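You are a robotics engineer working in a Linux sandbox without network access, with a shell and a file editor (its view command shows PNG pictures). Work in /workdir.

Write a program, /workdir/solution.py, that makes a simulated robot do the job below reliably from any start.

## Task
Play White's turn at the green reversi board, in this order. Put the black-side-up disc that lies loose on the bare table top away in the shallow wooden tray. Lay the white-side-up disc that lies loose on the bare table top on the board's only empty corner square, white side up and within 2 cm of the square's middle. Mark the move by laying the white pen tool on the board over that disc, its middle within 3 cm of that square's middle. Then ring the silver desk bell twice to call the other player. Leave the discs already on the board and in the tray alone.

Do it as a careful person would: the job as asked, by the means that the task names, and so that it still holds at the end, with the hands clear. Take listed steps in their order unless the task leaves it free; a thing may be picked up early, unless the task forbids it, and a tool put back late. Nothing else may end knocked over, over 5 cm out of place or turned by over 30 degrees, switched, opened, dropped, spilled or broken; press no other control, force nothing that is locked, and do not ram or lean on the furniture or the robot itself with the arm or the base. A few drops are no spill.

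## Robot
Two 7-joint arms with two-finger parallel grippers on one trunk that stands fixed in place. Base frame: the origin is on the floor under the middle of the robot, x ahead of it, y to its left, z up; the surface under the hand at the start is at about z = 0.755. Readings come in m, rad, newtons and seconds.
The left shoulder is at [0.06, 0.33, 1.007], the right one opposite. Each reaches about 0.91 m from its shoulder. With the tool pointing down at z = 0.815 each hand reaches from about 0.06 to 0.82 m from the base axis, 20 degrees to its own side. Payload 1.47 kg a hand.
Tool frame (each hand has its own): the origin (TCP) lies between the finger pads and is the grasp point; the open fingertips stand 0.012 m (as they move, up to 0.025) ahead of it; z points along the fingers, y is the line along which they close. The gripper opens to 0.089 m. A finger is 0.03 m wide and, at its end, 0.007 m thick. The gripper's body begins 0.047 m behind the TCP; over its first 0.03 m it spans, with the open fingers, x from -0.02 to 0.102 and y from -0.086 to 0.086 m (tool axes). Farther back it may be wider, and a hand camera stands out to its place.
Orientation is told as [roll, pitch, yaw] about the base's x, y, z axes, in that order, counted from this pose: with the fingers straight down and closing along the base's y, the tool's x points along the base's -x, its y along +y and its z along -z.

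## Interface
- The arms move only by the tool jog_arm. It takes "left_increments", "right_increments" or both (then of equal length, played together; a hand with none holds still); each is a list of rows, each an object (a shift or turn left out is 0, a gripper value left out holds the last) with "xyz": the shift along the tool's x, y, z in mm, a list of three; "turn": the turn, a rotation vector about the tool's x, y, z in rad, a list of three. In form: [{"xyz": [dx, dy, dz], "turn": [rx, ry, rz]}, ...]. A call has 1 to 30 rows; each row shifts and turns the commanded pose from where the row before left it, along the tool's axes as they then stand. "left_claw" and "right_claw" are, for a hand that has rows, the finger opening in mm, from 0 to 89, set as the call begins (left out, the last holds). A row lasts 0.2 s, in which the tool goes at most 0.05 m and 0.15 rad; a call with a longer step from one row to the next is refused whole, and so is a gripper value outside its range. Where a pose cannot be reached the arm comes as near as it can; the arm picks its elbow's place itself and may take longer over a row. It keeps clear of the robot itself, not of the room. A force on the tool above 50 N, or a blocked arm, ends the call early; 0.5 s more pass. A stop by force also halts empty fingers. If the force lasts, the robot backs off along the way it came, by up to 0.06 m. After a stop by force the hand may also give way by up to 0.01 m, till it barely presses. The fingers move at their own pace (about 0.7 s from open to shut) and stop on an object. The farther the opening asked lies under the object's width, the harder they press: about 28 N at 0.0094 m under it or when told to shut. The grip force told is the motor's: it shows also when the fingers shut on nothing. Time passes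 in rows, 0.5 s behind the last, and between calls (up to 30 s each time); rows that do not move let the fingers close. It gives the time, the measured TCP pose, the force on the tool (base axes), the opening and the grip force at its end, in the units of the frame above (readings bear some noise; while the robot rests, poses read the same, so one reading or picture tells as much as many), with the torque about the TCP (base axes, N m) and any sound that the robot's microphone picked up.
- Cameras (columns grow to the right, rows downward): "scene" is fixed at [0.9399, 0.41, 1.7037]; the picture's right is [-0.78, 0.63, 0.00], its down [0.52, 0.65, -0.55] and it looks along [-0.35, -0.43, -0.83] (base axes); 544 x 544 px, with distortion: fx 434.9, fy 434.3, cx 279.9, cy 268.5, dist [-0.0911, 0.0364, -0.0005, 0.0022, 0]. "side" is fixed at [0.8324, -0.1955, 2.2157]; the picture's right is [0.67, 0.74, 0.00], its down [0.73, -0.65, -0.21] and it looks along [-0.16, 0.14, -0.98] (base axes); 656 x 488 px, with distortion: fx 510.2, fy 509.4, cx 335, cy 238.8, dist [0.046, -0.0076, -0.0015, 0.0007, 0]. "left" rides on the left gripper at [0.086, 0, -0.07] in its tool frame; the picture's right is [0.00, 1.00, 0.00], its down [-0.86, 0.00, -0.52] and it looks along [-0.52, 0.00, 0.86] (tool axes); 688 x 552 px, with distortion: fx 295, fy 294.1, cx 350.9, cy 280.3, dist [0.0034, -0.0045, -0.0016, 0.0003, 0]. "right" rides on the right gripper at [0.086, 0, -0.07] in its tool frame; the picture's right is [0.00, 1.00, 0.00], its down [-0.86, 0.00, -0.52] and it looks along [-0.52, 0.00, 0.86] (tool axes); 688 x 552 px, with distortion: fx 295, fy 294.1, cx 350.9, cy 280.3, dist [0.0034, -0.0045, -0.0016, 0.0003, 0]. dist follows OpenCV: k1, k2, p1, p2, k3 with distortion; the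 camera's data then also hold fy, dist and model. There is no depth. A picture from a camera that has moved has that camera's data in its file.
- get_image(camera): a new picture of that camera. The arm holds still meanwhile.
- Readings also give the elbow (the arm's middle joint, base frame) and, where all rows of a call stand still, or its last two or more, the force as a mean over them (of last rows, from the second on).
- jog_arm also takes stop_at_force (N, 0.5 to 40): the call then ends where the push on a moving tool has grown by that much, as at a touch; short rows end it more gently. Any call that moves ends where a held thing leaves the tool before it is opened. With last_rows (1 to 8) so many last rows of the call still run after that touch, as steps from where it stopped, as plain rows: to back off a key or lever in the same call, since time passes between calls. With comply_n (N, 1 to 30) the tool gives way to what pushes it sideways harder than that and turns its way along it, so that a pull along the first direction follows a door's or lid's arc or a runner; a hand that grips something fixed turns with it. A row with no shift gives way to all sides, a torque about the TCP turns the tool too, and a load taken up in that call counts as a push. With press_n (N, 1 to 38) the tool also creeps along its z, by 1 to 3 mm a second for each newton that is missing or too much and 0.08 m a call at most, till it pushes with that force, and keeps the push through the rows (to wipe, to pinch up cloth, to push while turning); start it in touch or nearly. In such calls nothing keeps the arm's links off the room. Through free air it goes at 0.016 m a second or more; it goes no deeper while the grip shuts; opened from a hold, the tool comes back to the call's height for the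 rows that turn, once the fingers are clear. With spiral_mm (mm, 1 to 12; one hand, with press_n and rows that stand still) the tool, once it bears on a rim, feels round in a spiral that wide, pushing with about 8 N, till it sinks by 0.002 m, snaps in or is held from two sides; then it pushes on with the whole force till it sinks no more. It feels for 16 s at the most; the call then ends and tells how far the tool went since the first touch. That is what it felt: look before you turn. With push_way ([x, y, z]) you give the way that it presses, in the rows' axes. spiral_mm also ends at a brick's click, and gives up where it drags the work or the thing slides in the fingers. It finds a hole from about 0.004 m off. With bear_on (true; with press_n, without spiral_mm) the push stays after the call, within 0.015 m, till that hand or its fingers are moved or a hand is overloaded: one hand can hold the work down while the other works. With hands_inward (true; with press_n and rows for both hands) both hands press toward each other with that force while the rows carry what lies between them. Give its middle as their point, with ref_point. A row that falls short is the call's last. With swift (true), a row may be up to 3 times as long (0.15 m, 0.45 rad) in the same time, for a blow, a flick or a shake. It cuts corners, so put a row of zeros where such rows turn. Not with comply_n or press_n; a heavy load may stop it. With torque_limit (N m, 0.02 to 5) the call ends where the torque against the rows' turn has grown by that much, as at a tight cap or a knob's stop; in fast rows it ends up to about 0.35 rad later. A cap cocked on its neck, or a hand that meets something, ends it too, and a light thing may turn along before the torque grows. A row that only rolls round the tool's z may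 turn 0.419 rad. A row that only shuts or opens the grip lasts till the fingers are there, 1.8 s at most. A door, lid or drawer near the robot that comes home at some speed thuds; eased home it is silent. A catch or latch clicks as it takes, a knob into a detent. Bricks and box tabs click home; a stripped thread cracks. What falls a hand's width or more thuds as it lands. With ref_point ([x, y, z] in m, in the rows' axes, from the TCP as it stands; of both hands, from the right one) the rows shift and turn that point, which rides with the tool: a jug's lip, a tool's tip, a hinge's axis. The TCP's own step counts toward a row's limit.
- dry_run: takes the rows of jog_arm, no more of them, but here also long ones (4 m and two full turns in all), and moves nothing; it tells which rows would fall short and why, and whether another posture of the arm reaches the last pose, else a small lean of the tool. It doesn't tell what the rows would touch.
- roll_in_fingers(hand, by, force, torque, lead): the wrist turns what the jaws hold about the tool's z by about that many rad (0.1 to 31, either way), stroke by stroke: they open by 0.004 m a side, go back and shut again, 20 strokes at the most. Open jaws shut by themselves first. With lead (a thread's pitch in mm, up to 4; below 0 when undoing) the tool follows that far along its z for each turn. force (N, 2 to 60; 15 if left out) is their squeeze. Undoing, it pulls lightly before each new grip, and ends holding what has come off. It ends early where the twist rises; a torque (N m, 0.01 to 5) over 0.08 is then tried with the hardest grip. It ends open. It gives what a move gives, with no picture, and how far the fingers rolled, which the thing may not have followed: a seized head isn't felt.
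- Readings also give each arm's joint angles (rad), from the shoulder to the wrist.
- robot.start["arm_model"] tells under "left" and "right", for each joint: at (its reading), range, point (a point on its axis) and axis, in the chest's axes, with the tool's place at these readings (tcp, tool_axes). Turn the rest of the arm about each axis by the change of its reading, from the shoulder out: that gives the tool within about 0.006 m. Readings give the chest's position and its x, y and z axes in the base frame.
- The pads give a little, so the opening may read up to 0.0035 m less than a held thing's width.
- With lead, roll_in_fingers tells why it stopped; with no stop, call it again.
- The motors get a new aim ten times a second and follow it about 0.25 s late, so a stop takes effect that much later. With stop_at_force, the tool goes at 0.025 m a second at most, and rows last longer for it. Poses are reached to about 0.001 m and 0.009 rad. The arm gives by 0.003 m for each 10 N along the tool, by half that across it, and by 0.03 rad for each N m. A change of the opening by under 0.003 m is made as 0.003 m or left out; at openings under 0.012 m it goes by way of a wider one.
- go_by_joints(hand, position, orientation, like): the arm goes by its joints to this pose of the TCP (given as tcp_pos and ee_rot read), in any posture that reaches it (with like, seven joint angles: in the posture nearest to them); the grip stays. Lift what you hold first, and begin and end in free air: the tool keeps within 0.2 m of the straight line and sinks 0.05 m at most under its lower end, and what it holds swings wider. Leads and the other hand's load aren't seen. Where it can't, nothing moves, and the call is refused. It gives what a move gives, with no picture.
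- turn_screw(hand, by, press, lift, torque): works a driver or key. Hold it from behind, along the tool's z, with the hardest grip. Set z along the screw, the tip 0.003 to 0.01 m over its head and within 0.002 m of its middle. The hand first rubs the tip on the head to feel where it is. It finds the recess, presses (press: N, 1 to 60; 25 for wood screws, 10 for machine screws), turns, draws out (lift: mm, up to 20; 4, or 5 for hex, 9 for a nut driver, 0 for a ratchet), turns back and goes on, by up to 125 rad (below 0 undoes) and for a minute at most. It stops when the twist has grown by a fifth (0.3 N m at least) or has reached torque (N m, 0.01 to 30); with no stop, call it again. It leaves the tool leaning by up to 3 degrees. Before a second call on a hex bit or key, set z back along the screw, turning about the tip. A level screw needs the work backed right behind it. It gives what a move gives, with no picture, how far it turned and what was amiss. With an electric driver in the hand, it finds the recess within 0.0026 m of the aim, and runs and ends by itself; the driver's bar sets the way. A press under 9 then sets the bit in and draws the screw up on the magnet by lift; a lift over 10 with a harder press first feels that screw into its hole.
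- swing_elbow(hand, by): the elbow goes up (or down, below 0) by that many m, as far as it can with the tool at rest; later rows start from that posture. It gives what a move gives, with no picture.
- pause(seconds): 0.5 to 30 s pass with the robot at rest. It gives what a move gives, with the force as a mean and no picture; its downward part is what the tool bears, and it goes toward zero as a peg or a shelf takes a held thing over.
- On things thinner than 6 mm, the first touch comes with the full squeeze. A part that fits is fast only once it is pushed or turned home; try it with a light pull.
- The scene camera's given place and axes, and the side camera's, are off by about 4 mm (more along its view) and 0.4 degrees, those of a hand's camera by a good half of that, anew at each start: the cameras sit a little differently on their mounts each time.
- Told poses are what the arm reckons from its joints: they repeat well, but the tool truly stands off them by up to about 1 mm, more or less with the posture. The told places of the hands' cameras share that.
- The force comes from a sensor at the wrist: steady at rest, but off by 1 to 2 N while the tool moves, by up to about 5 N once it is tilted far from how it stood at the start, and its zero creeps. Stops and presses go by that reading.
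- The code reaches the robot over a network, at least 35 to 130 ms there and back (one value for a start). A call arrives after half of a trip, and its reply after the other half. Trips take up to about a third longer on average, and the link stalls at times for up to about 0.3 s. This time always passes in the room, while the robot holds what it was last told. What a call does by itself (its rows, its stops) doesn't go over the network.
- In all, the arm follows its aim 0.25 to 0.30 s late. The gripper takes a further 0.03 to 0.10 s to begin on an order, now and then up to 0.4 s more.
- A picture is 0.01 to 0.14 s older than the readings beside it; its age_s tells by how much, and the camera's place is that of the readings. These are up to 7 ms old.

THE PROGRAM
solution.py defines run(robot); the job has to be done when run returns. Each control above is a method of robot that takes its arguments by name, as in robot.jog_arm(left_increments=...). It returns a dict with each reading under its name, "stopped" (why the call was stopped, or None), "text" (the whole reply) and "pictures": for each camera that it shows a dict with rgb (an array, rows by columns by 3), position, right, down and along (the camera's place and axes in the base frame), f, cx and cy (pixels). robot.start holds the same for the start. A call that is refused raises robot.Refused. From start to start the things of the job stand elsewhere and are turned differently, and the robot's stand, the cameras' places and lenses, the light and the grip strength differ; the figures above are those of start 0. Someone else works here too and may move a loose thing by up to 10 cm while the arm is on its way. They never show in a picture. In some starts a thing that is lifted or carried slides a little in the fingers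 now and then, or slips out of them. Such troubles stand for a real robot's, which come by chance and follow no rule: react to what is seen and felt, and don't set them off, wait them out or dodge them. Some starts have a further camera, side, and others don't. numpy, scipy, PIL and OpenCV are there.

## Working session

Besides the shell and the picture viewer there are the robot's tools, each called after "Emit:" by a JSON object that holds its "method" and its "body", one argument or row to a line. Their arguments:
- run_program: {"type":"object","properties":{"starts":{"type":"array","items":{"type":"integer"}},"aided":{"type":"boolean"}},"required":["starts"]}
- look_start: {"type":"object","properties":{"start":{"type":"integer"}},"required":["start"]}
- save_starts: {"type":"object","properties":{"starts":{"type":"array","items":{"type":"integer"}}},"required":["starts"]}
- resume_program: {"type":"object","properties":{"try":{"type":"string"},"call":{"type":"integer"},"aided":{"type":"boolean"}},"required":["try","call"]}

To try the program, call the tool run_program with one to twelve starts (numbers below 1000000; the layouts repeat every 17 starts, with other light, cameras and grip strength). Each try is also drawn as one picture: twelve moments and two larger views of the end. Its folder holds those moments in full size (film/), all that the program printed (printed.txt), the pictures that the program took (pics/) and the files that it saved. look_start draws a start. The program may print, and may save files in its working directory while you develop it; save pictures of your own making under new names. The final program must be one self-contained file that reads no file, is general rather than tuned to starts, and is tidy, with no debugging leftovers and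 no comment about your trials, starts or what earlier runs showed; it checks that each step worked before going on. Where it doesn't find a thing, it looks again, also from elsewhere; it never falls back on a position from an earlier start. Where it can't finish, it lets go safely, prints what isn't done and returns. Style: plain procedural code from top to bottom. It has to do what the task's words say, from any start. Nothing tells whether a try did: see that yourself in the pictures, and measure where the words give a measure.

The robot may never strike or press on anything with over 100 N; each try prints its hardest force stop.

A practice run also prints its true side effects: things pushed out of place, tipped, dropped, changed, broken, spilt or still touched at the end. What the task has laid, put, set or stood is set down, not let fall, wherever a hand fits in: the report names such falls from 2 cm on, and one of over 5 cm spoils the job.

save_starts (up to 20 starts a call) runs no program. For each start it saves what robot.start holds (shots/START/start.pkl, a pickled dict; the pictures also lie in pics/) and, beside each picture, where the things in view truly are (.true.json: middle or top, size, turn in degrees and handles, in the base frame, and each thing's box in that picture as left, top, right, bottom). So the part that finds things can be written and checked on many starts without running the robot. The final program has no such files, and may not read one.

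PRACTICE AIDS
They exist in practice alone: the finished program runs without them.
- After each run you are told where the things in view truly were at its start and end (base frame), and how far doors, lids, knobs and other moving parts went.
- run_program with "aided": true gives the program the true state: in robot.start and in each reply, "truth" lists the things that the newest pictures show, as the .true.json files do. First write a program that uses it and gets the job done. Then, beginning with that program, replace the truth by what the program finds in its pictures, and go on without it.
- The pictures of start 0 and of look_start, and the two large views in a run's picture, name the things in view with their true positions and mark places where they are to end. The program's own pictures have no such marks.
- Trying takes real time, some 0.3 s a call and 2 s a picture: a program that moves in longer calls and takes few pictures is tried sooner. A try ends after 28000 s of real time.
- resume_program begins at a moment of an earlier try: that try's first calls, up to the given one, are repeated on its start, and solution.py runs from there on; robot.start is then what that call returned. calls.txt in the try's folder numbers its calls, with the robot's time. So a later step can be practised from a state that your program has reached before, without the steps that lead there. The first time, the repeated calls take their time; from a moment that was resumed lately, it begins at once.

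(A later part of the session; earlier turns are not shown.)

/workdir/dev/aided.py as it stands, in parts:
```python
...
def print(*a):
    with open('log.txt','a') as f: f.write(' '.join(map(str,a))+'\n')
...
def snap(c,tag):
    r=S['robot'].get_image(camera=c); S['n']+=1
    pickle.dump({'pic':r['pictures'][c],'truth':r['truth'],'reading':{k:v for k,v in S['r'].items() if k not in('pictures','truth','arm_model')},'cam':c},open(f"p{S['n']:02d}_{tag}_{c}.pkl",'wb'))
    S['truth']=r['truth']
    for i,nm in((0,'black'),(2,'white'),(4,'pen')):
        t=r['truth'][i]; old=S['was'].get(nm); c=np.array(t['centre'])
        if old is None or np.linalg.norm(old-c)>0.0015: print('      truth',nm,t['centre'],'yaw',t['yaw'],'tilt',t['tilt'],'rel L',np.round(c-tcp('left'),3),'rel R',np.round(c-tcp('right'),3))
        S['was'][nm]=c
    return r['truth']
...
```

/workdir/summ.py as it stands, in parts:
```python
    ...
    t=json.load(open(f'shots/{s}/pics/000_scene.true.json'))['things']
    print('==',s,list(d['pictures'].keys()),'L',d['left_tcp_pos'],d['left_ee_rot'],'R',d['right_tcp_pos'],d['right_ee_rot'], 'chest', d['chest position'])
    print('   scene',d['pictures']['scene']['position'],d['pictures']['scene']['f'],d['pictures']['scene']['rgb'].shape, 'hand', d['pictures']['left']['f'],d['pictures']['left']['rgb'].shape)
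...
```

```bash
cd /workdir; cat > dev/data.py <<'E'
import pickle, json, glob, numpy as np, os, re
def starts(): return sorted(int(os.path.basename(p)) for p in glob.glob('/workdir/shots/*'))
def load(s):
    d=pickle.load(open(f'/workdir/shots/{s}/start.pkl','rb'))
    t=json.load(open(f'/workdir/shots/{s}/pics/000_scene.true.json'))['things']
    return d,truth(t)
def truth(t):
    g=lambda i:np.array(t[i].get('centre',t[i].get('top')))
    return dict(black=g(0),tray=g(1),white=g(2),square=g(3),pen=g(4),board=g(5),bell=g(6),pen_yaw=np.radians(t[4]['yaw']),tilt=[t[i].get('tilt') for i in (0,2,4)],raw=t)
def hand(tag,runs='00[67]_*'):
    for f in sorted(glob.glob(f'/workdir/runs/{runs}/p*_{tag}_*.pkl')):
        d=pickle.load(open(f,'rb'))
        if not re.fullmatch(r'p\d+_'+tag.replace('*','.*')+r'_(left|right|scene)\.pkl',os.path.basename(f)): continue
        yield f[14:],d['pic'],truth(d['truth']),d
E
python3 - <<'E'
import sys; sys.path.insert(0,'/workdir/dev')
from data import *
import cv2
def project(pic,P):
    d=np.asarray(P)-pic['position']; z=d@pic['along']; x=d@pic['right']/z; y=d@pic['down']/z
    k1,k2,p1,p2,k3=pic['dist']; r=x*x+y*y; s=1+r*(k1+r*(k2+r*k3))
    return pic['cx']+pic['f']*(x*s+2*p1*x*y+p2*(r+2*x*x)), pic['cy']+pic['fy']*(y*s+p1*(r+2*y*y)+2*p2*x*y)
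tiles=[]
for s in starts():
    d,t=load(s); pic=d['pictures']['scene']
    c=t['tray']; X,Y=np.meshgrid(c[0]+np.arange(-0.34,0.26,0.003),c[1]+np.arange(-0.33,0.12,0.003),indexing='ij')
    u,v=project(pic,np.dstack([X,Y,0*X+0.728]))
    im=cv2.remap(pic['rgb'],u.astype('f4'),v.astype('f4'),cv2.INTER_LINEAR)
    cv2.putText(im,str(s),(2,14),0,0.5,(255,0,0)); tiles.append(im)
    if len(d['pictures'])!=4: print(s,list(d['pictures']))
    t0=load(s%17)[1]
    if np.abs(t0['black']-t['black']).max()>0.002: print('differs',s)
while len(tiles)%13: tiles.append(0*tiles[0])
cv2.imwrite('/workdir/v.png',np.vstack([np.hstack(tiles[i:i+13]) for i in range(0,len(tiles),13)])[...,::-1])
E
```

```text
(no output)
```

View /workdir/v.png

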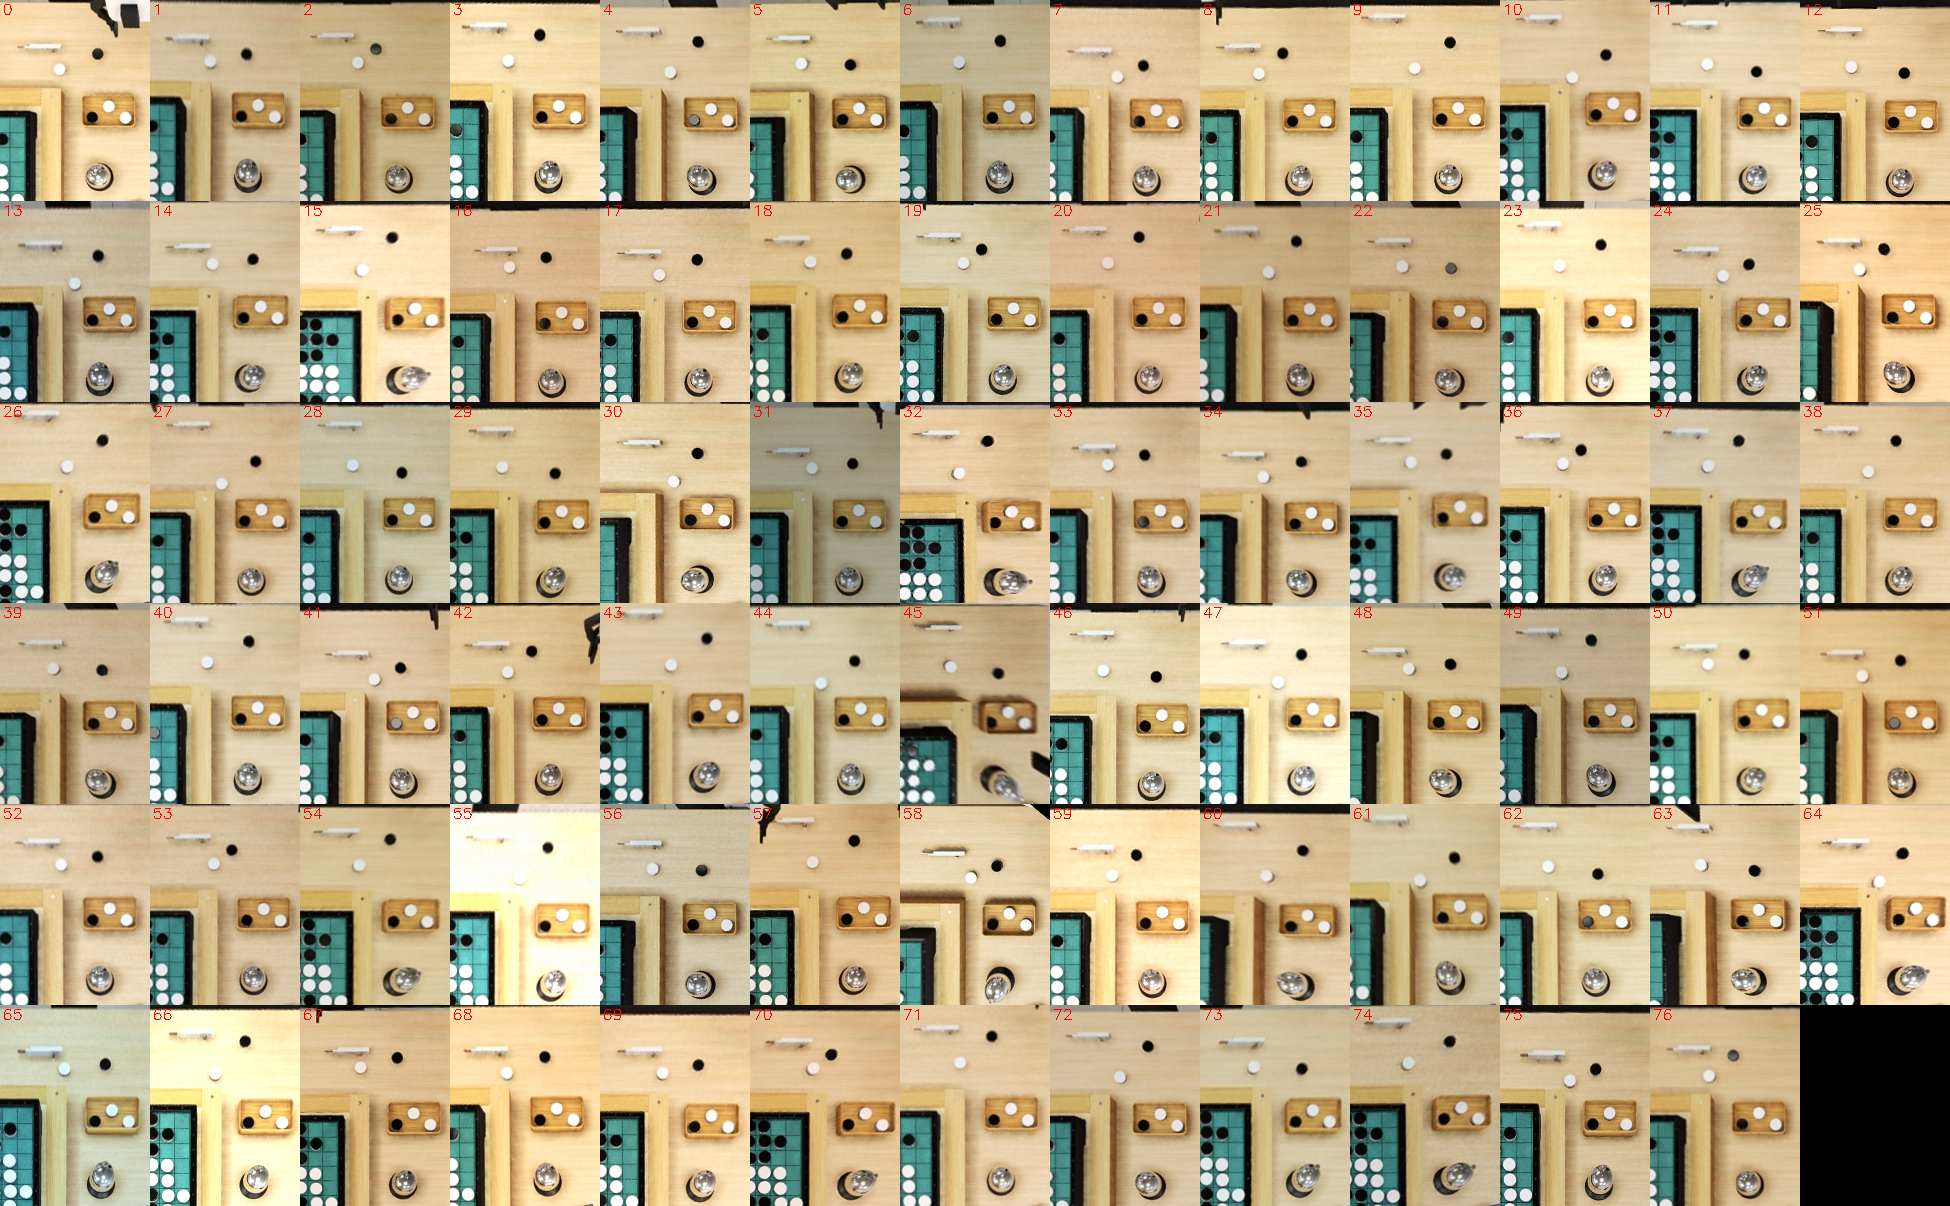

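```bash
cd /workdir; python3 - <<'E'
import sys; sys.path.insert(0,'/workdir/dev')
from data import *
import cv2
L=[]
for s in starts():
    d,t=load(s)
    for c in ('left','right'):
        im=d['pictures'][c]['rgb']; f=im[:300].reshape(-1,3).astype(float)
        warm=f[(f[:,0]-f[:,2])>np.percentile(f[:,0]-f[:,2],50)]
        m=np.median(warm,0); lap=cv2.Laplacian(cv2.cvtColor(im,cv2.COLOR_RGB2GRAY),cv2.CV_32F)
        L.append((s,c,m,np.median(np.abs(lap)),im))
sel=sorted(L,key=lambda x:-x[2][2])[:6]+sorted(L,key=lambda x:x[2][0])[:3]+sorted(L,key=lambda x:x[2][0]/x[2][2])[:3]+sorted(L,key=lambda x:-x[2][0]/x[2][2])[:2]+sorted(L,key=lambda x:-x[3])[:2]
tiles=[]
for s,c,m,n,im in sel:
    im=cv2.resize(im,None,fx=.65,fy=.65,interpolation=cv2.INTER_AREA); cv2.putText(im,f'{s}{c[0]} {m} {n:.0f}',(2,340),0,0.5,(255,0,0)); tiles.append(im)
cv2.imwrite('/workdir/v.png',np.vstack([np.hstack(tiles[i:i+4]) for i in range(0,len(tiles),4)])[...,::-1])
E
```

```text
(no output)
```

View /workdir/v.png

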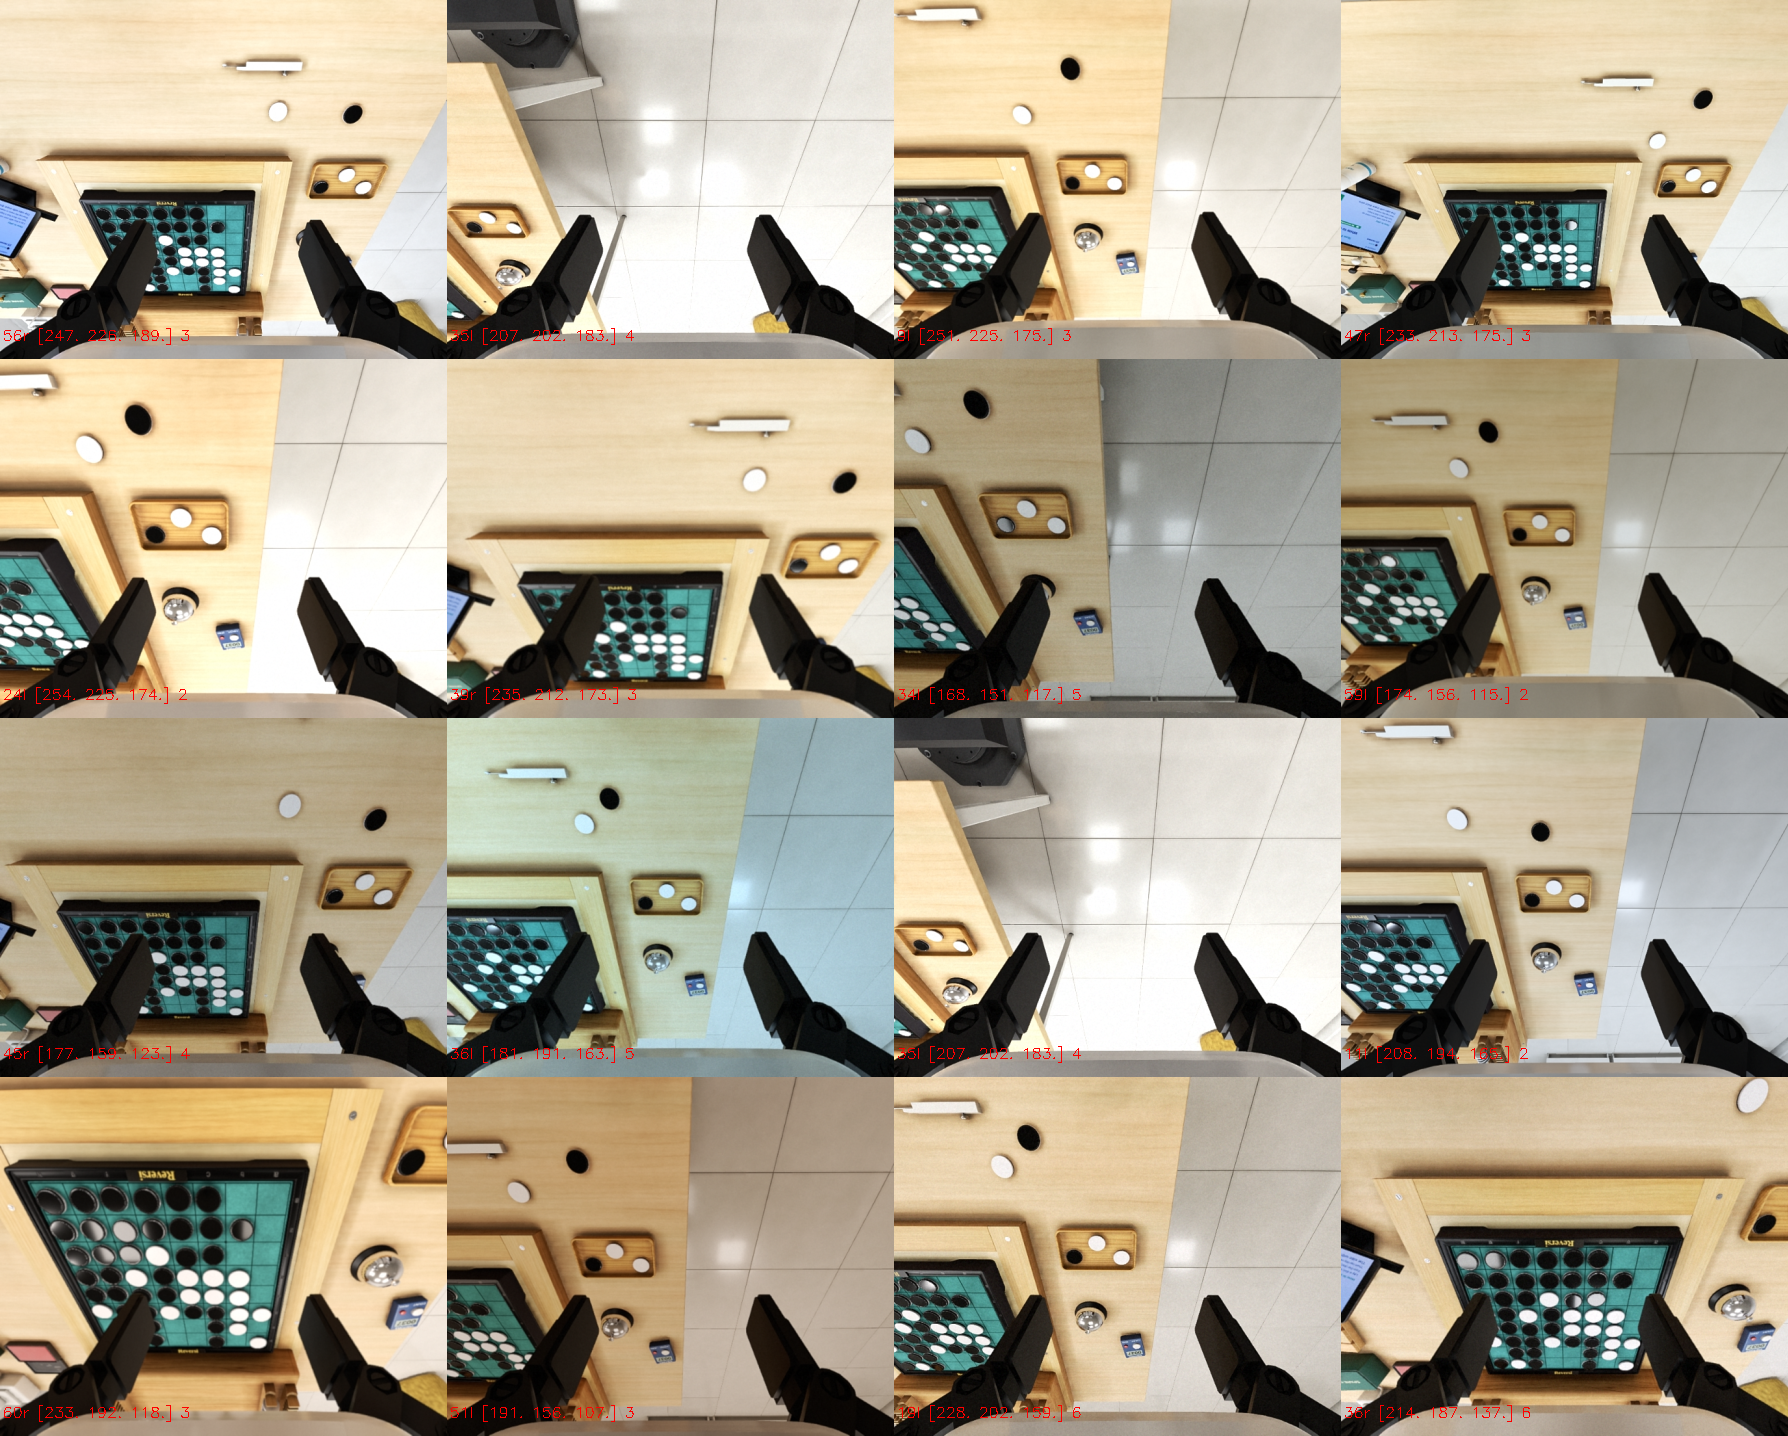

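```bash
cd /workdir; grep -h "truth pen" runs/007_start*/log.txt | grep "0.79\]" | cut -c1-70; cat > dev/geo.py <<'E'
import numpy as np, cv2
def project(pic,P):
    d=np.asarray(P)-pic['position']; z=d@pic['along']; x=d@pic['right']/z; y=d@pic['down']/z
    k1,k2,p1,p2,k3=pic['dist']; r=x*x+y*y; s=1+r*(k1+r*(k2+r*k3))
    return pic['cx']+pic['f']*(x*s+2*p1*x*y+p2*(r+2*x*x)), pic['cy']+pic['fy']*(y*s+p1*(r+2*y*y)+2*p2*x*y)
def ortho(pic,c,hx,hy,res,grid=0.01):
    X,Y=np.meshgrid(c[0]+np.arange(-hx,hx,res),c[1]+np.arange(-hy,hy,res),indexing='ij')
    u,v=project(pic,np.dstack([X,Y,0*X+c[2]]))
    im=cv2.remap(pic['rgb'],u.astype('f4'),v.astype('f4'),cv2.INTER_CUBIC)
    if grid:
        for a in np.arange(-20,21)*grid:
            for b in np.arange(-20,21)*grid:
                cv2.circle(im,(int(round((b+hy)/res)),int(round((a+hx)/res))),2 if a or b else 4,(255,0,0),-1)
    return im
def sheet(tiles,n,name='/workdir/v.png'):
    H=max(t.shape[0] for t in tiles); W=max(t.shape[1] for t in tiles)
    tiles=[np.pad(t,((0,H-t.shape[0]),(0,W-t.shape[1]),(0,0))) for t in tiles]
    while len(tiles)%n: tiles.append(0*tiles[0])
    cv2.imwrite(name,np.vstack([np.hstack(tiles[i:i+n]) for i in range(0,len(tiles),n)])[...,::-1])
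E
python3 - <<'E'
import sys; sys.path.insert(0,'/workdir/dev')
from data import *; from geo import *
T=[]
g=lambda tag,i:list(hand(tag))[i]
f,p,t,d=g('pen_high',0); T.append(ortho(p,t['pen']+[0,0,0.0058],0.06,0.09,0.0003))
f,p,t,d=g('tray',0); T.append(ortho(p,t['tray']+[0,0,0.013],0.06,0.09,0.0003))
f,p,t,d=g('bell',0); T.append(ortho(p,np.r_[t['bell'][:2],0.726],0.06,0.09,0.0003))
for tag in ['black_low','black_held','white_held','white_over','pen_held','pen_done']:
    f,p,t,d=g(tag,3); T.append(cv2.resize(p['rgb'][150:500,90:610],(600,400)))
sheet(T,3)
E
```

```text
      truth pen [0.603, -0.054, 0.79] yaw 0.0 tilt 1 rel L [ 0.223 -0.
      truth pen [0.603, -0.102, 0.79] yaw 0.0 tilt 1 rel L [ 0.223 -0.
      truth pen [0.602, -0.103, 0.79] yaw 0.0 tilt 1 rel L [ 0.222 -0.
      truth pen [0.654, -0.103, 0.79] yaw 0.0 tilt 0 rel L [ 0.274 -0.
      truth pen [0.602, -0.052, 0.79] yaw 0.0 tilt 1 rel L [ 0.221 -0.
      truth pen [0.604, -0.104, 0.79] yaw 0.0 tilt 0 rel L [ 0.223 -0.
      truth pen [0.654, -0.102, 0.79] yaw 0.0 tilt 0 rel L [ 0.273 -0.
      truth pen [0.651, -0.053, 0.79] yaw 0.0 tilt 1 rel L [ 0.27  -0.
      truth pen [0.654, -0.103, 0.79] yaw 0.0 tilt 1 rel L [ 0.274 -0.
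      truth pen [0.603, -0.103, 0.79] yaw -180.0 tilt 0 rel L [ 0.222 
      truth pen [0.604, -0.154, 0.79] yaw 0.0 tilt 0 rel L [ 0.224 -0.
      truth pen [0.603, -0.104, 0.79] yaw 0.0 tilt 1 rel L [ 0.224 -0.
```

View /workdir/v.png

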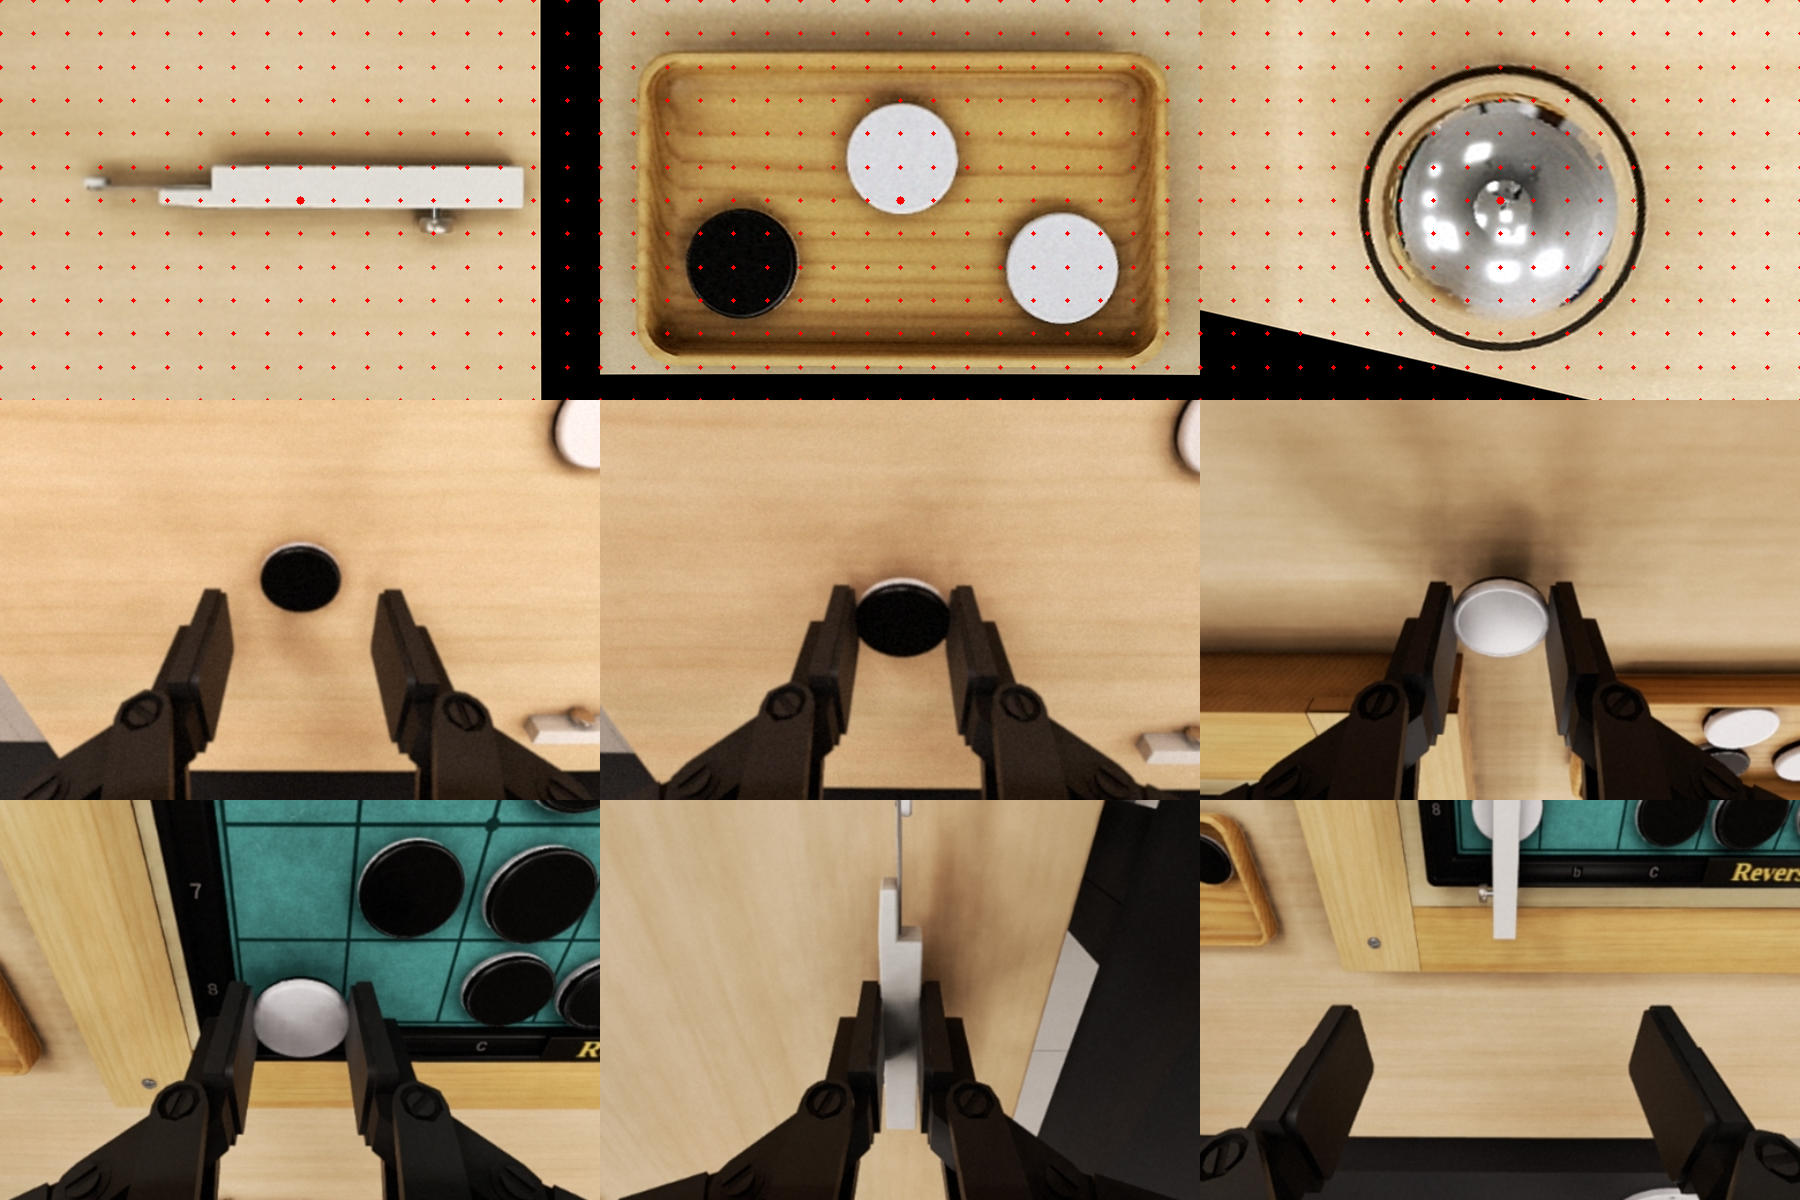

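```bash
cd /workdir; cat > dev/vision.py <<'E'
"""Plays White's turn at the reversi board: discs, pen tool, desk bell."""
import cv2
import numpy as np
from scipy import ndimage, optimize
from scipy.spatial.transform import Rotation

# Sizes of the things, in metres.
DISC_RADIUS, DISC_THICK = 0.017, 0.0064
SQUARE = 0.042
FELT_HALF, WELL_HALF, BOARD_HALF, STAND_HALF = 0.171, 0.173, 0.196, 0.264
RIM_OVER_FELT, FELT_OVER_STAND, FELT_OVER_TABLE = 0.006, 0.0225, 0.0535
TRAY_HALF, TRAY_INNER_HALF = np.array([0.080, 0.0475]), np.array([0.073, 0.043])
TRAY_HEIGHT, TRAY_FLOOR = 0.018, 0.005
PEN_HALF_LENGTH, PEN_WIDTH, PEN_THICK = 0.0675, 0.0125, 0.0114
BELL_RADIUS, BELL_DOME, BELL_HEIGHT = 0.0425, 0.045, 0.063

UP = np.array([0.0, 0.0, 1.0])
WORKSPACE_MIDDLE, WORKSPACE_HALF = np.array([0.57, 0.0]), np.array([0.45, 0.66])


# ---------------------------------------------------------------- geometry

def heading(angle):
    """Level unit vector(s) at this angle from the base's x."""
    return np.stack([np.cos(angle), np.sin(angle), np.zeros_like(angle)], -1)


def about_z(angle):
    return Rotation.from_euler('z', angle).as_matrix()


def at_height(point, z):
    return np.array([point[0], point[1], z])


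def apart(a, b):
    """Distance between two points, seen from above."""
    return float(np.hypot(a[0] - b[0], a[1] - b[1]))


def local(thing, points):
    """Points in the axes of a thing that has a middle and a yaw."""
    return (points - thing['middle']) @ about_z(thing['yaw'])


def grid(middle, z, half, step, yaw=0.0):
    """Level lattice of points round a middle."""
    half = np.broadcast_to(half, 2)
    a, b = np.meshgrid(*[np.arange(-round(h / step), round(h / step) + 1) * step for h in half],
                       indexing='ij')
    return at_height(middle, z) + a[..., None] * heading(yaw) + b[..., None] * heading(yaw + np.pi / 2)


def circle(radius, count):
    """Outline of a circle: points and outward normals."""
    normals = heading(np.arange(count) * 2 * np.pi / count)
    return radius * normals, normals


def rectangle(half, counts, span):
    """Outline of a rectangle, over that share of each side: points and outward normals."""
    points, normals = [], []
    for axis in (0, 1):
        for sign in (-1, 1):
            for share in ((np.arange(counts[axis]) + 0.5) / counts[axis] * 2 - 1) * span:
                normals.append(sign * np.eye(3)[axis])
                points.append(normals[-1] * half[axis] + np.eye(3)[1 - axis] * share * half[1 - axis])
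    return np.array(points), np.array(normals)


# ---------------------------------------------------------------- pictures

def project(view, points):
    """Columns and rows at which a camera sees points; far off the picture if it doesn't."""
    ray = points - view['position']
    depth = np.maximum(ray @ view['along'], 1e-3)
    x = np.clip(ray @ view['right'] / depth, -1.6, 1.6)
    y = np.clip(ray @ view['down'] / depth, -1.6, 1.6)
    k1, k2, p1, p2, k3 = view.get('dist', np.zeros(5))
    r2 = x * x + y * y
    gain = 1 + np.clip(r2 * (k1 + r2 * (k2 + r2 * k3)), -0.25, 0.25)
    column = view['cx'] + view['f'] * (x * gain + 2 * p1 * x * y + p2 * (r2 + 2 * x * x))
    row = view['cy'] + view.get('fy', view['f']) * (y * gain + p1 * (r2 + 2 * y * y) + 2 * p2 * x * y)
    return column, row


def make_view(picture, hidden=()):
    """A picture with the colour measures that the finders use; `hidden` bodies are blanked."""
    view = dict(picture)
    for key in ('position', 'right', 'down', 'along'):
        view[key] = np.array(picture[key], float)
    rgb = cv2.GaussianBlur(np.asarray(picture['rgb'], np.float32), (0, 0), 0.7)
    blank = np.zeros(rgb.shape[:2], np.uint8)
    for corners in hidden:
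        pixels = np.stack(project(view, corners), -1).round().astype(np.int32)
        cv2.fillConvexPoly(blank, cv2.convexHull(pixels), 1)
    rgb[blank > 0] = np.nan
    red, green, blue = np.moveaxis(np.log(rgb + 12), -1, 0)
    view['pale'] = blue - red
    view['felt'] = green - red - np.maximum(blue - green, 0)
    view['white'] = rgb[..., 2] / 255
    view['black'] = 1 - rgb[..., 0] / 255
    view['bright'] = rgb[..., 1] / 255
    return view


def sample(view, measure, points):
    """A colour measure at points in space; NaN where they are out of sight."""
    column, row = (np.atleast_2d(c).astype(np.float32) for c in project(view, points))
    values = cv2.remap(np.ascontiguousarray(view[measure]), column, row, cv2.INTER_LINEAR,
                       borderMode=cv2.BORDER_CONSTANT, borderValue=np.nan)
    return values.reshape(points.shape[:-1])


def typical(values, share=0.5):
    """Quantile of the values that were in sight."""
    values = values[np.isfinite(values)]
    return float(np.quantile(values, share)) if values.size else np.nan


def shifted(top, offsets, step):
    """For each offset, what a top view shows that far from each of its cells."""
    cells = np.round(offsets[:, :2] / step).astype(int)
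    pad = np.abs(cells).max()
    padded = np.pad(top, pad, constant_values=np.nan)
    rows, columns = top.shape
    return np.stack([padded[pad + i:pad + i + rows, pad + j:pad + j + columns] for i, j in cells])


def contrast(top, step, outline, inward, outward, share, yaw=0.0):
    """How much higher a top view is inside an outline than outside; that share may be weaker."""
    points, normals = (part @ about_z(yaw).T for part in outline)
    steps = shifted(top, points - inward * normals, step) - shifted(top, points + outward * normals, step)
    rank = int(share * len(points))
    return np.partition(np.nan_to_num(steps, nan=-1.0), rank, axis=0)[rank]


def peaks(score, step, least, count):
    """Cells of the highest local maxima of a score map."""
    best = (score == ndimage.maximum_filter(score, int(0.03 / step) | 1)) & (score > least)
    cells = np.argwhere(best)
    return [tuple(cell) for cell in cells[np.argsort(-score[best])][:count]]


def fit_outline(view, image, outline, heights, middle, yaw, reach, free_height=True):
    """Slides an upright body's outline onto the edges at which `image` falls outward.

    `heights` are those of the body's lower and upper edge over `middle`. Gives the middle,
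    the yaw and the share of the outline that lies on a clear edge.
    """
    view = dict(view, edge=image)
    middle = np.array(middle, float)
    pixel = np.linalg.norm(middle - view['position']) / view['f']
    for reach in np.maximum(reach * np.array([1, 0.7, 0.45, 0.3, 0.2]), 3 * pixel):
        arms, normals = (part @ about_z(yaw).T for part in outline)
        points = middle + arms
        outward = ((points - view['position']) * normals).sum(1)
        points[:, 2] += np.where(outward < 0, *heights)
        steps = np.arange(-reach - 3 * pixel, reach + 3 * pixel, pixel / 4)
        profiles = sample(view, 'edge', points[:, None] + steps[:, None] * normals[:, None])
        falls = np.nan_to_num(-4 * ndimage.gaussian_filter1d(profiles, 2.5, axis=1, order=1))
        falls[:, np.abs(steps) > reach] = 0
        gaps, strength = steps[falls.argmax(1)], falls.max(1)
        clear = strength > max(0.25 * np.quantile(strength, 0.6), 0.005)
        depth = view['position'][2] - middle[2]
        rates = np.column_stack([normals[:, :2], np.cross(arms, normals)[:, 2] / 0.1,
                                 outward / depth * free_height])
        weights = clear.astype(float)
        for spread in np.geomspace(reach, max(reach / 6, 0.5 * pixel), 6):
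            change = np.linalg.solve(rates.T @ (weights[:, None] * rates) + 1e-3 * np.eye(4),
                                     rates.T @ (weights * gaps))
            misses = gaps - rates @ change
            weights = clear / (1 + (misses / spread) ** 2) ** 2
        if abs(change[3]) > 0.3 * depth:
            return middle, yaw, 0.0
        middle += change[[0, 1, 3]]
        yaw += change[2] / 0.1
    return middle, yaw, float(np.mean(clear & (np.abs(misses) < 1.3 * pixel)))


# ---------------------------------------------------------------- the board

def felt_rectangle(view, z):
    """The green field as a view shows it on the level z: middle, yaw and side lengths."""
    step = 0.003
    points = grid(WORKSPACE_MIDDLE + [0.15, 0], z, WORKSPACE_HALF + [0.15, 0.1], step)
    green = ndimage.binary_opening(sample(view, 'felt', points) > 0.4, np.ones((2, 2)))
    labels, count = ndimage.label(ndimage.binary_dilation(green, np.ones((11, 11))))
    if not count:
        return None
    largest = 1 + np.argmax(ndimage.sum(green, labels, np.arange(1, count + 1)))
    cloud = points[green & (labels == largest)][:, :2].astype(np.float32)
    middle, sides, degrees = cv2.minAreaRect(cloud)
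    return at_height(middle, z), np.radians(degrees), np.array(sides) + step


def square_middles(board):
    return grid(board['middle'], board['middle'][2], 3.5 * SQUARE, SQUARE / 2, board['yaw'])[::2, ::2]


def empty_squares(view, board):
    """For each square, the share of its middle that shows green."""
    spots = np.vstack([circle(0.005, 4)[0], circle(0.010, 8)[0]]) + DISC_THICK / 2 * UP
    felt = sample(view, 'felt', square_middles(board).reshape(-1, 1, 3) + spots)
    return (felt > 0.4).mean(1).reshape(8, 8)


def spot_board(view, z):
    """The board, if a view shows all of it and one empty corner; its x and y lead to that corner."""
    for _ in range(3):
        found = felt_rectangle(view, z)
        if found is None or not 0.24 < found[2].mean() < 0.46:
            return None
        middle, yaw, sides = found
        middle = view['position'] + (middle - view['position']) * 2 * FELT_HALF / sides.mean()
        z = middle[2]
    board = {'middle': middle, 'yaw': yaw, 'skew': abs(sides[0] - sides[1])}
    rim = sample(view, 'bright', middle + rectangle([0.184] * 2, (12, 12), 0.9)[0] @ about_z(yaw).T)
    if board['skew'] > 0.025 or np.mean(rim < 0.35) < 0.7:
        return None
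    empty = empty_squares(view, board)
    corners = np.array([empty[7, 7], empty[0, 7], empty[0, 0], empty[7, 0]])
    if np.sort(corners)[-1] < 0.7 or np.sort(corners)[-2] > 0.5:
        return None
    board['yaw'] += np.argmax(corners) * np.pi / 2
    board['empty'] = empty_squares(view, board) > 0.6
    return board


def measure_board(view, board):
    """The board anew, from the lines of its grid in a close view."""
    pixel = (view['position'][2] - board['middle'][2]) / view['f']
    green = np.nan_to_num(view['felt']) > 0.4
    ridge = cv2.morphologyEx(np.nan_to_num(view['bright']), cv2.MORPH_BLACKHAT, np.ones((7, 7)))
    ridge *= ndimage.binary_erosion(green, iterations=2)
    across, along = np.meshgrid(np.arange(-1, 4) * SQUARE, np.arange(-0.04, 4 * SQUARE, 0.003))
    lines = np.column_stack([across.ravel(), along.ravel(), np.zeros(along.size)])
    lines = np.vstack([lines, lines[:, [1, 0, 2]]])
    pivot = np.array([2.5 * SQUARE, 2.5 * SQUARE, 0])
    start = board['middle'] + about_z(board['yaw']) @ pivot
    ray = (view['position'] - start) / (view['position'][2] - start[2])

    def pose(change):
        yaw = board['yaw'] + change[3] / 0.1
        middle = start + [change[0], change[1], 0] + change[2] * 2 * ray - about_z(yaw) @ pivot
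        return dict(board, middle=middle, yaw=yaw)

    def misfit(change):
        trial = pose(change)
        return -np.nan_to_num(sample(view, 'lines', trial['middle'] + lines @ about_z(trial['yaw']).T)).mean()

    view = dict(view, lines=cv2.GaussianBlur(ridge, (0, 0), 0.002 / pixel))
    shifts = np.arange(-0.018, 0.0181, 0.003)
    best = min(([x, y, z, 0.0] for x in shifts for y in shifts for z in shifts[::3] / 1.5), key=misfit)
    for blur in (0.002, 0.0007):
        view['lines'] = cv2.GaussianBlur(ridge, (0, 0), blur / pixel)
        simplex = np.vstack([best, best + blur * np.eye(4)])
        best = optimize.minimize(misfit, best, method='Nelder-Mead',
                                 options={'initial_simplex': simplex, 'xatol': 5e-5, 'fatol': 1}).x
    sharp = misfit(best) < 2 * misfit(best + [0.006, 0.006, 0, 0]) < 0
    board = pose(best)
    beyond = np.array([[0.181, 0.147, 0], [0.147, 0.181, 0], [0.181, 0.105, 0], [0.105, 0.181, 0]])
    rim = sample(view, 'felt', board['middle'] + beyond @ about_z(board['yaw']).T)
    if not sharp or not np.all(rim < 0.4) or empty_squares(view, board)[7, 7] < 0.7:
        return None
    return board


# ---------------------------------------------------------------- rough finding

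def table_colour(view, z):
    """The 'pale' and 'black' measures of the bare table top: the commonest warm, light colour."""
    points = grid(WORKSPACE_MIDDLE, z, WORKSPACE_HALF, 0.01)
    pale, black, felt = (sample(view, key, points) for key in ('pale', 'black', 'felt'))
    light = (black < 0.55) & (felt < 0.25)
    if light.sum() < 50:
        return None
    return pale, black, light


def disc_score(view, points, step, colour):
    """How much each cell looks like the middle of a disc with that side up (1: clearly)."""
    points = points + 0.7 * DISC_THICK * UP
    edge = circle(DISC_RADIUS, 16)
    if colour == 'black':
        return contrast(sample(view, 'black', points), step, edge, 0.006, 0.008, 0.2) / 0.3
    pale = contrast(sample(view, 'pale', points), step, edge, 0.006, 0.008, 0.2) / 0.12
    white = contrast(sample(view, 'white', points), step, edge, 0.006, 0.008, 0.2) / 0.08
    return np.minimum(pale, white)


def pen_score(view, points, step):
    """How much each cell looks like the middle of the pen's white body, and at what yaw."""
    points = points + 0.7 * PEN_THICK * UP
    pale, white = sample(view, 'pale', points), sample(view, 'white', points)
    top = np.minimum(pale - typical(pale), 0.5) + (white - typical(white))
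    sides = rectangle([0.047, 0.0], (0, 6), 1.0)
    ends = rectangle([0.040, 0.0], (1, 0), 0.0)
    yaws = np.arange(24) * np.pi / 24
    scores = np.stack([np.minimum(contrast(top, step, sides, 0.0, 0.018, 0.1, yaw),
                                  contrast(top, step, ends, 0.0, 0.040, 0.0, yaw)) for yaw in yaws])
    return scores.max(0) / 0.2, yaws[scores.argmax(0)]


def tray_score(view, points, step):
    """How much each cell looks like the middle of the tray, and at what yaw."""
    top = -sample(view, 'pale', points + 0.6 * TRAY_HEIGHT * UP)
    edge = rectangle(TRAY_HALF, (4, 6), 0.85)
    yaws = np.arange(18) * np.pi / 18
    scores = np.stack([contrast(top, step, edge, 0.009, 0.016, 0.15, yaw) for yaw in yaws])
    return scores.max(0) / 0.25, yaws[scores.argmax(0)]


def bell_score(view, points, step):
    """How much each cell looks like the bell's foot: a black arc on wood, a silver dome above."""
    black = sample(view, 'black', points + 0.005 * UP)
    pale = sample(view, 'pale', points)
    base, _ = circle(BELL_RADIUS - 0.004, 24)
    around, _ = circle(BELL_RADIUS + 0.014, 24)
    arc = shifted(ndimage.maximum_filter(black, 3), base, step) - shifted(black, around, step)
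    arc = np.sort(np.nan_to_num(arc), axis=0)[10] / 0.25
    wood = np.sort(np.nan_to_num(shifted(pale, around, step), nan=1.0), axis=0)[14]
    spots = np.vstack([circle(0.008, 4)[0], circle(0.017, 8)[0]])
    dome = np.nan_to_num(shifted(sample(view, 'pale', points + BELL_DOME * UP), spots, step), nan=-9.0)
    shine = np.nan_to_num(shifted(sample(view, 'bright', points + BELL_DOME * UP), spots, step))
    silver = (np.sort(dome, axis=0)[2] - wood) / 0.15
    return np.minimum(np.minimum(arc, silver), (np.median(shine, axis=0) - 0.15) / 0.15)


def spot(kind, views, middle, z, half, allowed=None, count=4):
    """Likely places of a thing on the level z, by the votes of the views, the best first."""
    step = 0.005 if kind == 'tray' else 0.003
    points = grid(middle, z, half, step)
    votes = np.zeros(points.shape[:2])
    yaws, strongest = np.zeros_like(votes), np.zeros_like(votes)
    for view in views:
        if kind == 'pen':
            score, yaw = pen_score(view, points, step)
        elif kind == 'tray':
            score, yaw = tray_score(view, points, step)
        elif kind == 'bell':
            score, yaw = bell_score(view, points, step), 0.0
        else:
            score, yaw = disc_score(view, points, step, kind), 0.0
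        score = np.tanh(np.maximum(score, 0))
        votes += ndimage.gaussian_filter(ndimage.maximum_filter(score, int(0.015 / step)), 1) + 0.2 * score
        yaws, strongest = np.where(score > strongest, yaw, yaws), np.maximum(score, strongest)
    if allowed is not None:
        votes *= allowed(points)
    return [{'middle': points[cell], 'yaw': yaws[cell], 'votes': votes[cell]}
            for cell in peaks(votes, step, 0.35, count)]
E
cat > dev/t_board.py <<'E'
import sys,time; sys.path.insert(0,'/workdir/dev')
from data import *; from vision import *
import collections
cnt=collections.Counter(); E=collections.defaultdict(list)
for s in starts():
    d,t=load(s)
    for c,p in d['pictures'].items():
        v=make_view(p); b=spot_board(v,0.77)
        if b is None:
            cnt[c]+=1
            if c in('scene','side'): print(s,c,'none',felt_rectangle(v,0.778))
            continue
        e=square_middles(b)[7,7]-t['square']; E[c].append(np.r_[e,(b['yaw']-np.pi/2+np.pi)%(2*np.pi)-np.pi,b['skew']])
        if np.abs(e).max()>0.02 : print(s,c,e.round(3),b['skew'].round(3),b['empty'].sum())
print(cnt)
for c in E: a=np.array(E[c]); print(c,len(a),a.mean(0).round(4),a.std(0).round(4),np.abs(a).max(0).round(4))
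E
python3 dev/t_board.py 2>&1 | cut -c1-200 | tail -50
```

```text
22 scene [0.013 0.017 0.022] 0.006 14
23 side none (array([ 0.80250001, -0.24599999,  0.778     ]), np.float64(1.5707963267948966), array([0.34500001, 0.35400001]))
26 side none (array([ 0.7529999 , -0.25350004,  0.778     ]), np.float64(0.0), array([0.35099993, 0.34799994]))
27 scene [0.007 0.011 0.02 ] 0.0 14
27 side [-0.002 -0.001  0.029] 0.0 14
28 scene none (array([ 0.74699998, -0.252     ,  0.778     ]), np.float64(1.5707963267948966), array([0.35099999, 0.35099999]))
28 side [-0.009  0.007  0.021] 0.006 14
30 side none (array([ 0.792     , -0.25349998,  0.778     ]), np.float64(1.5707963267948966), array([0.348     , 0.35100005]))
31 scene [0.012 0.007 0.023] 0.0 14
32 side none (array([ 0.75289452, -0.24934891,  0.778     ]), np.float64(0.012194603188202523), array([0.35470552, 0.3530593 ]))
33 scene [0.024 0.019 0.026] 0.003 14
34 scene none (array([ 0.75450003, -0.189     ,  0.778     ]), np.float64(1.5707963267948966), array([0.35100002, 0.34200005]))
35 scene none (array([ 0.741, -0.204,  0.778]), np.float64(1.5707963267948966), array([0.35099999, 0.35100005]))
36 scene [0.013 0.008 0.02 ] 0.003 14
36 side none (array([ 0.75150001, -0.19649999,  0.778     ]), np.float64(1.5707963267948966), array([0.348     , 0.35400001]))
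38 scene none (array([ 0.79799998, -0.25349998,  0.778     ]), np.float64(1.5707963267948966), array([0.348     , 0.35099999]))
39 side none (array([ 0.79049993, -0.19649999,  0.778     ]), np.float64(0.0), array([0.34799997, 0.34799994]))
40 scene none (array([ 0.79350001, -0.25950003,  0.778     ]), np.float64(1.5707963267948966), array([0.35399995, 0.35399995]))
40 side none (array([ 0.79949987, -0.25050002,  0.778     ]), np.float64(0.0), array([0.34799997, 0.34799994]))
42 scene [ 0.01  -0.001  0.02 ] 0.0 14
43 scene [0.002 0.004 0.022] 0.003 14
44 scene none (array([ 0.74699998, -0.24599999,  0.778     ]), np.float64(1.5707963267948966), array([0.35099999, 0.35099999]))
47 scene none (array([ 0.7949999 , -0.24600002,  0.778     ]), np.float64(0.0), array([0.35099993, 0.35099993]))
48 scene [0.01  0.011 0.024] 0.009 14
50 scene none (array([ 0.74849987, -0.198     ,  0.778     ]), np.float64(0.0), array([0.34799997, 0.35099996]))
52 scene none (array([ 0.74399996, -0.2025    ,  0.778     ]), np.float64(1.5707963267948966), array([0.35399998, 0.35099999]))
52 side none (array([ 0.80550003, -0.1965    ,  0.778     ]), np.float64(1.5707963267948966), array([0.34199999, 0.22799996]))
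53 scene none (array([ 0.74249995, -0.19050001,  0.778     ]), np.float64(0.0), array([0.34799997, 0.34799994]))
54 side [-0.003  0.013  0.021] 0.006 14
56 scene [0.007 0.02  0.023] 0.006 14
56 side [-0.     0.007  0.025] 0.003 14
57 scene [0.003 0.008 0.02 ] 0.0 14
60 scene [0.019 0.029 0.024] 0.012 14
61 scene [0.007 0.017 0.022] 0.0 14
62 scene none (array([ 0.74849999, -0.26550001,  0.778     ]), np.float64(1.5707963267948966), array([0.35400001, 0.34800003]))
62 side [-0.007  0.002  0.025] 0.0 14
65 scene none (array([ 0.79650003, -0.29850003,  0.778     ]), np.float64(1.5707963267948966), array([0.34799991, 0.34799991]))
66 scene none (array([ 0.74674881, -0.2381051 ,  0.778     ]), np.float64(1.5594331510557464), array([0.34651194, 0.34177358]))
66 side [-0.006  0.009  0.021] 0.003 14
67 side [-0.007  0.001  0.02 ] 0.0 14
70 side [-0.009  0.002  0.026] 0.006 14
71 scene [0.003 0.007 0.027] 0.006 14
71 side [-0.008  0.008  0.023] 0.0 14
74 side [-0.009  0.008  0.021] 0.009 14
75 scene none (array([ 0.75300002, -0.252     ,  0.778     ]), np.float64(1.5707963267948966), array([0.34500001, 0.34500001]))
Counter({'left': 63, 'scene': 16, 'side': 12, 'right': 8})
scene 61 [ 0.008   0.0058  0.0146 -0.0002  0.0028] [0.0066 0.0088 0.0066 0.0015 0.0029] [0.0242 0.0295 0.0274 0.0119 0.012 ]
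right 69 [-0.0023  0.0008  0.0033  0.0003  0.0022] [0.0033 0.0028 0.0031 0.0044 0.0032] [0.0095 0.0134 0.011  0.0241 0.0159]
side 65 [-0.0032  0.0047  0.0152  0.0002  0.002 ] [0.0045 0.0038 0.0053 0.0013 0.0024] [0.014  0.013  0.0295 0.0102 0.009 ]
left 14 [0.0014 0.0015 0.0006 0.     0.0034] [0.0036 0.003  0.0041 0.     0.0034] [0.0105 0.0065 0.008  0.     0.012 ]
```

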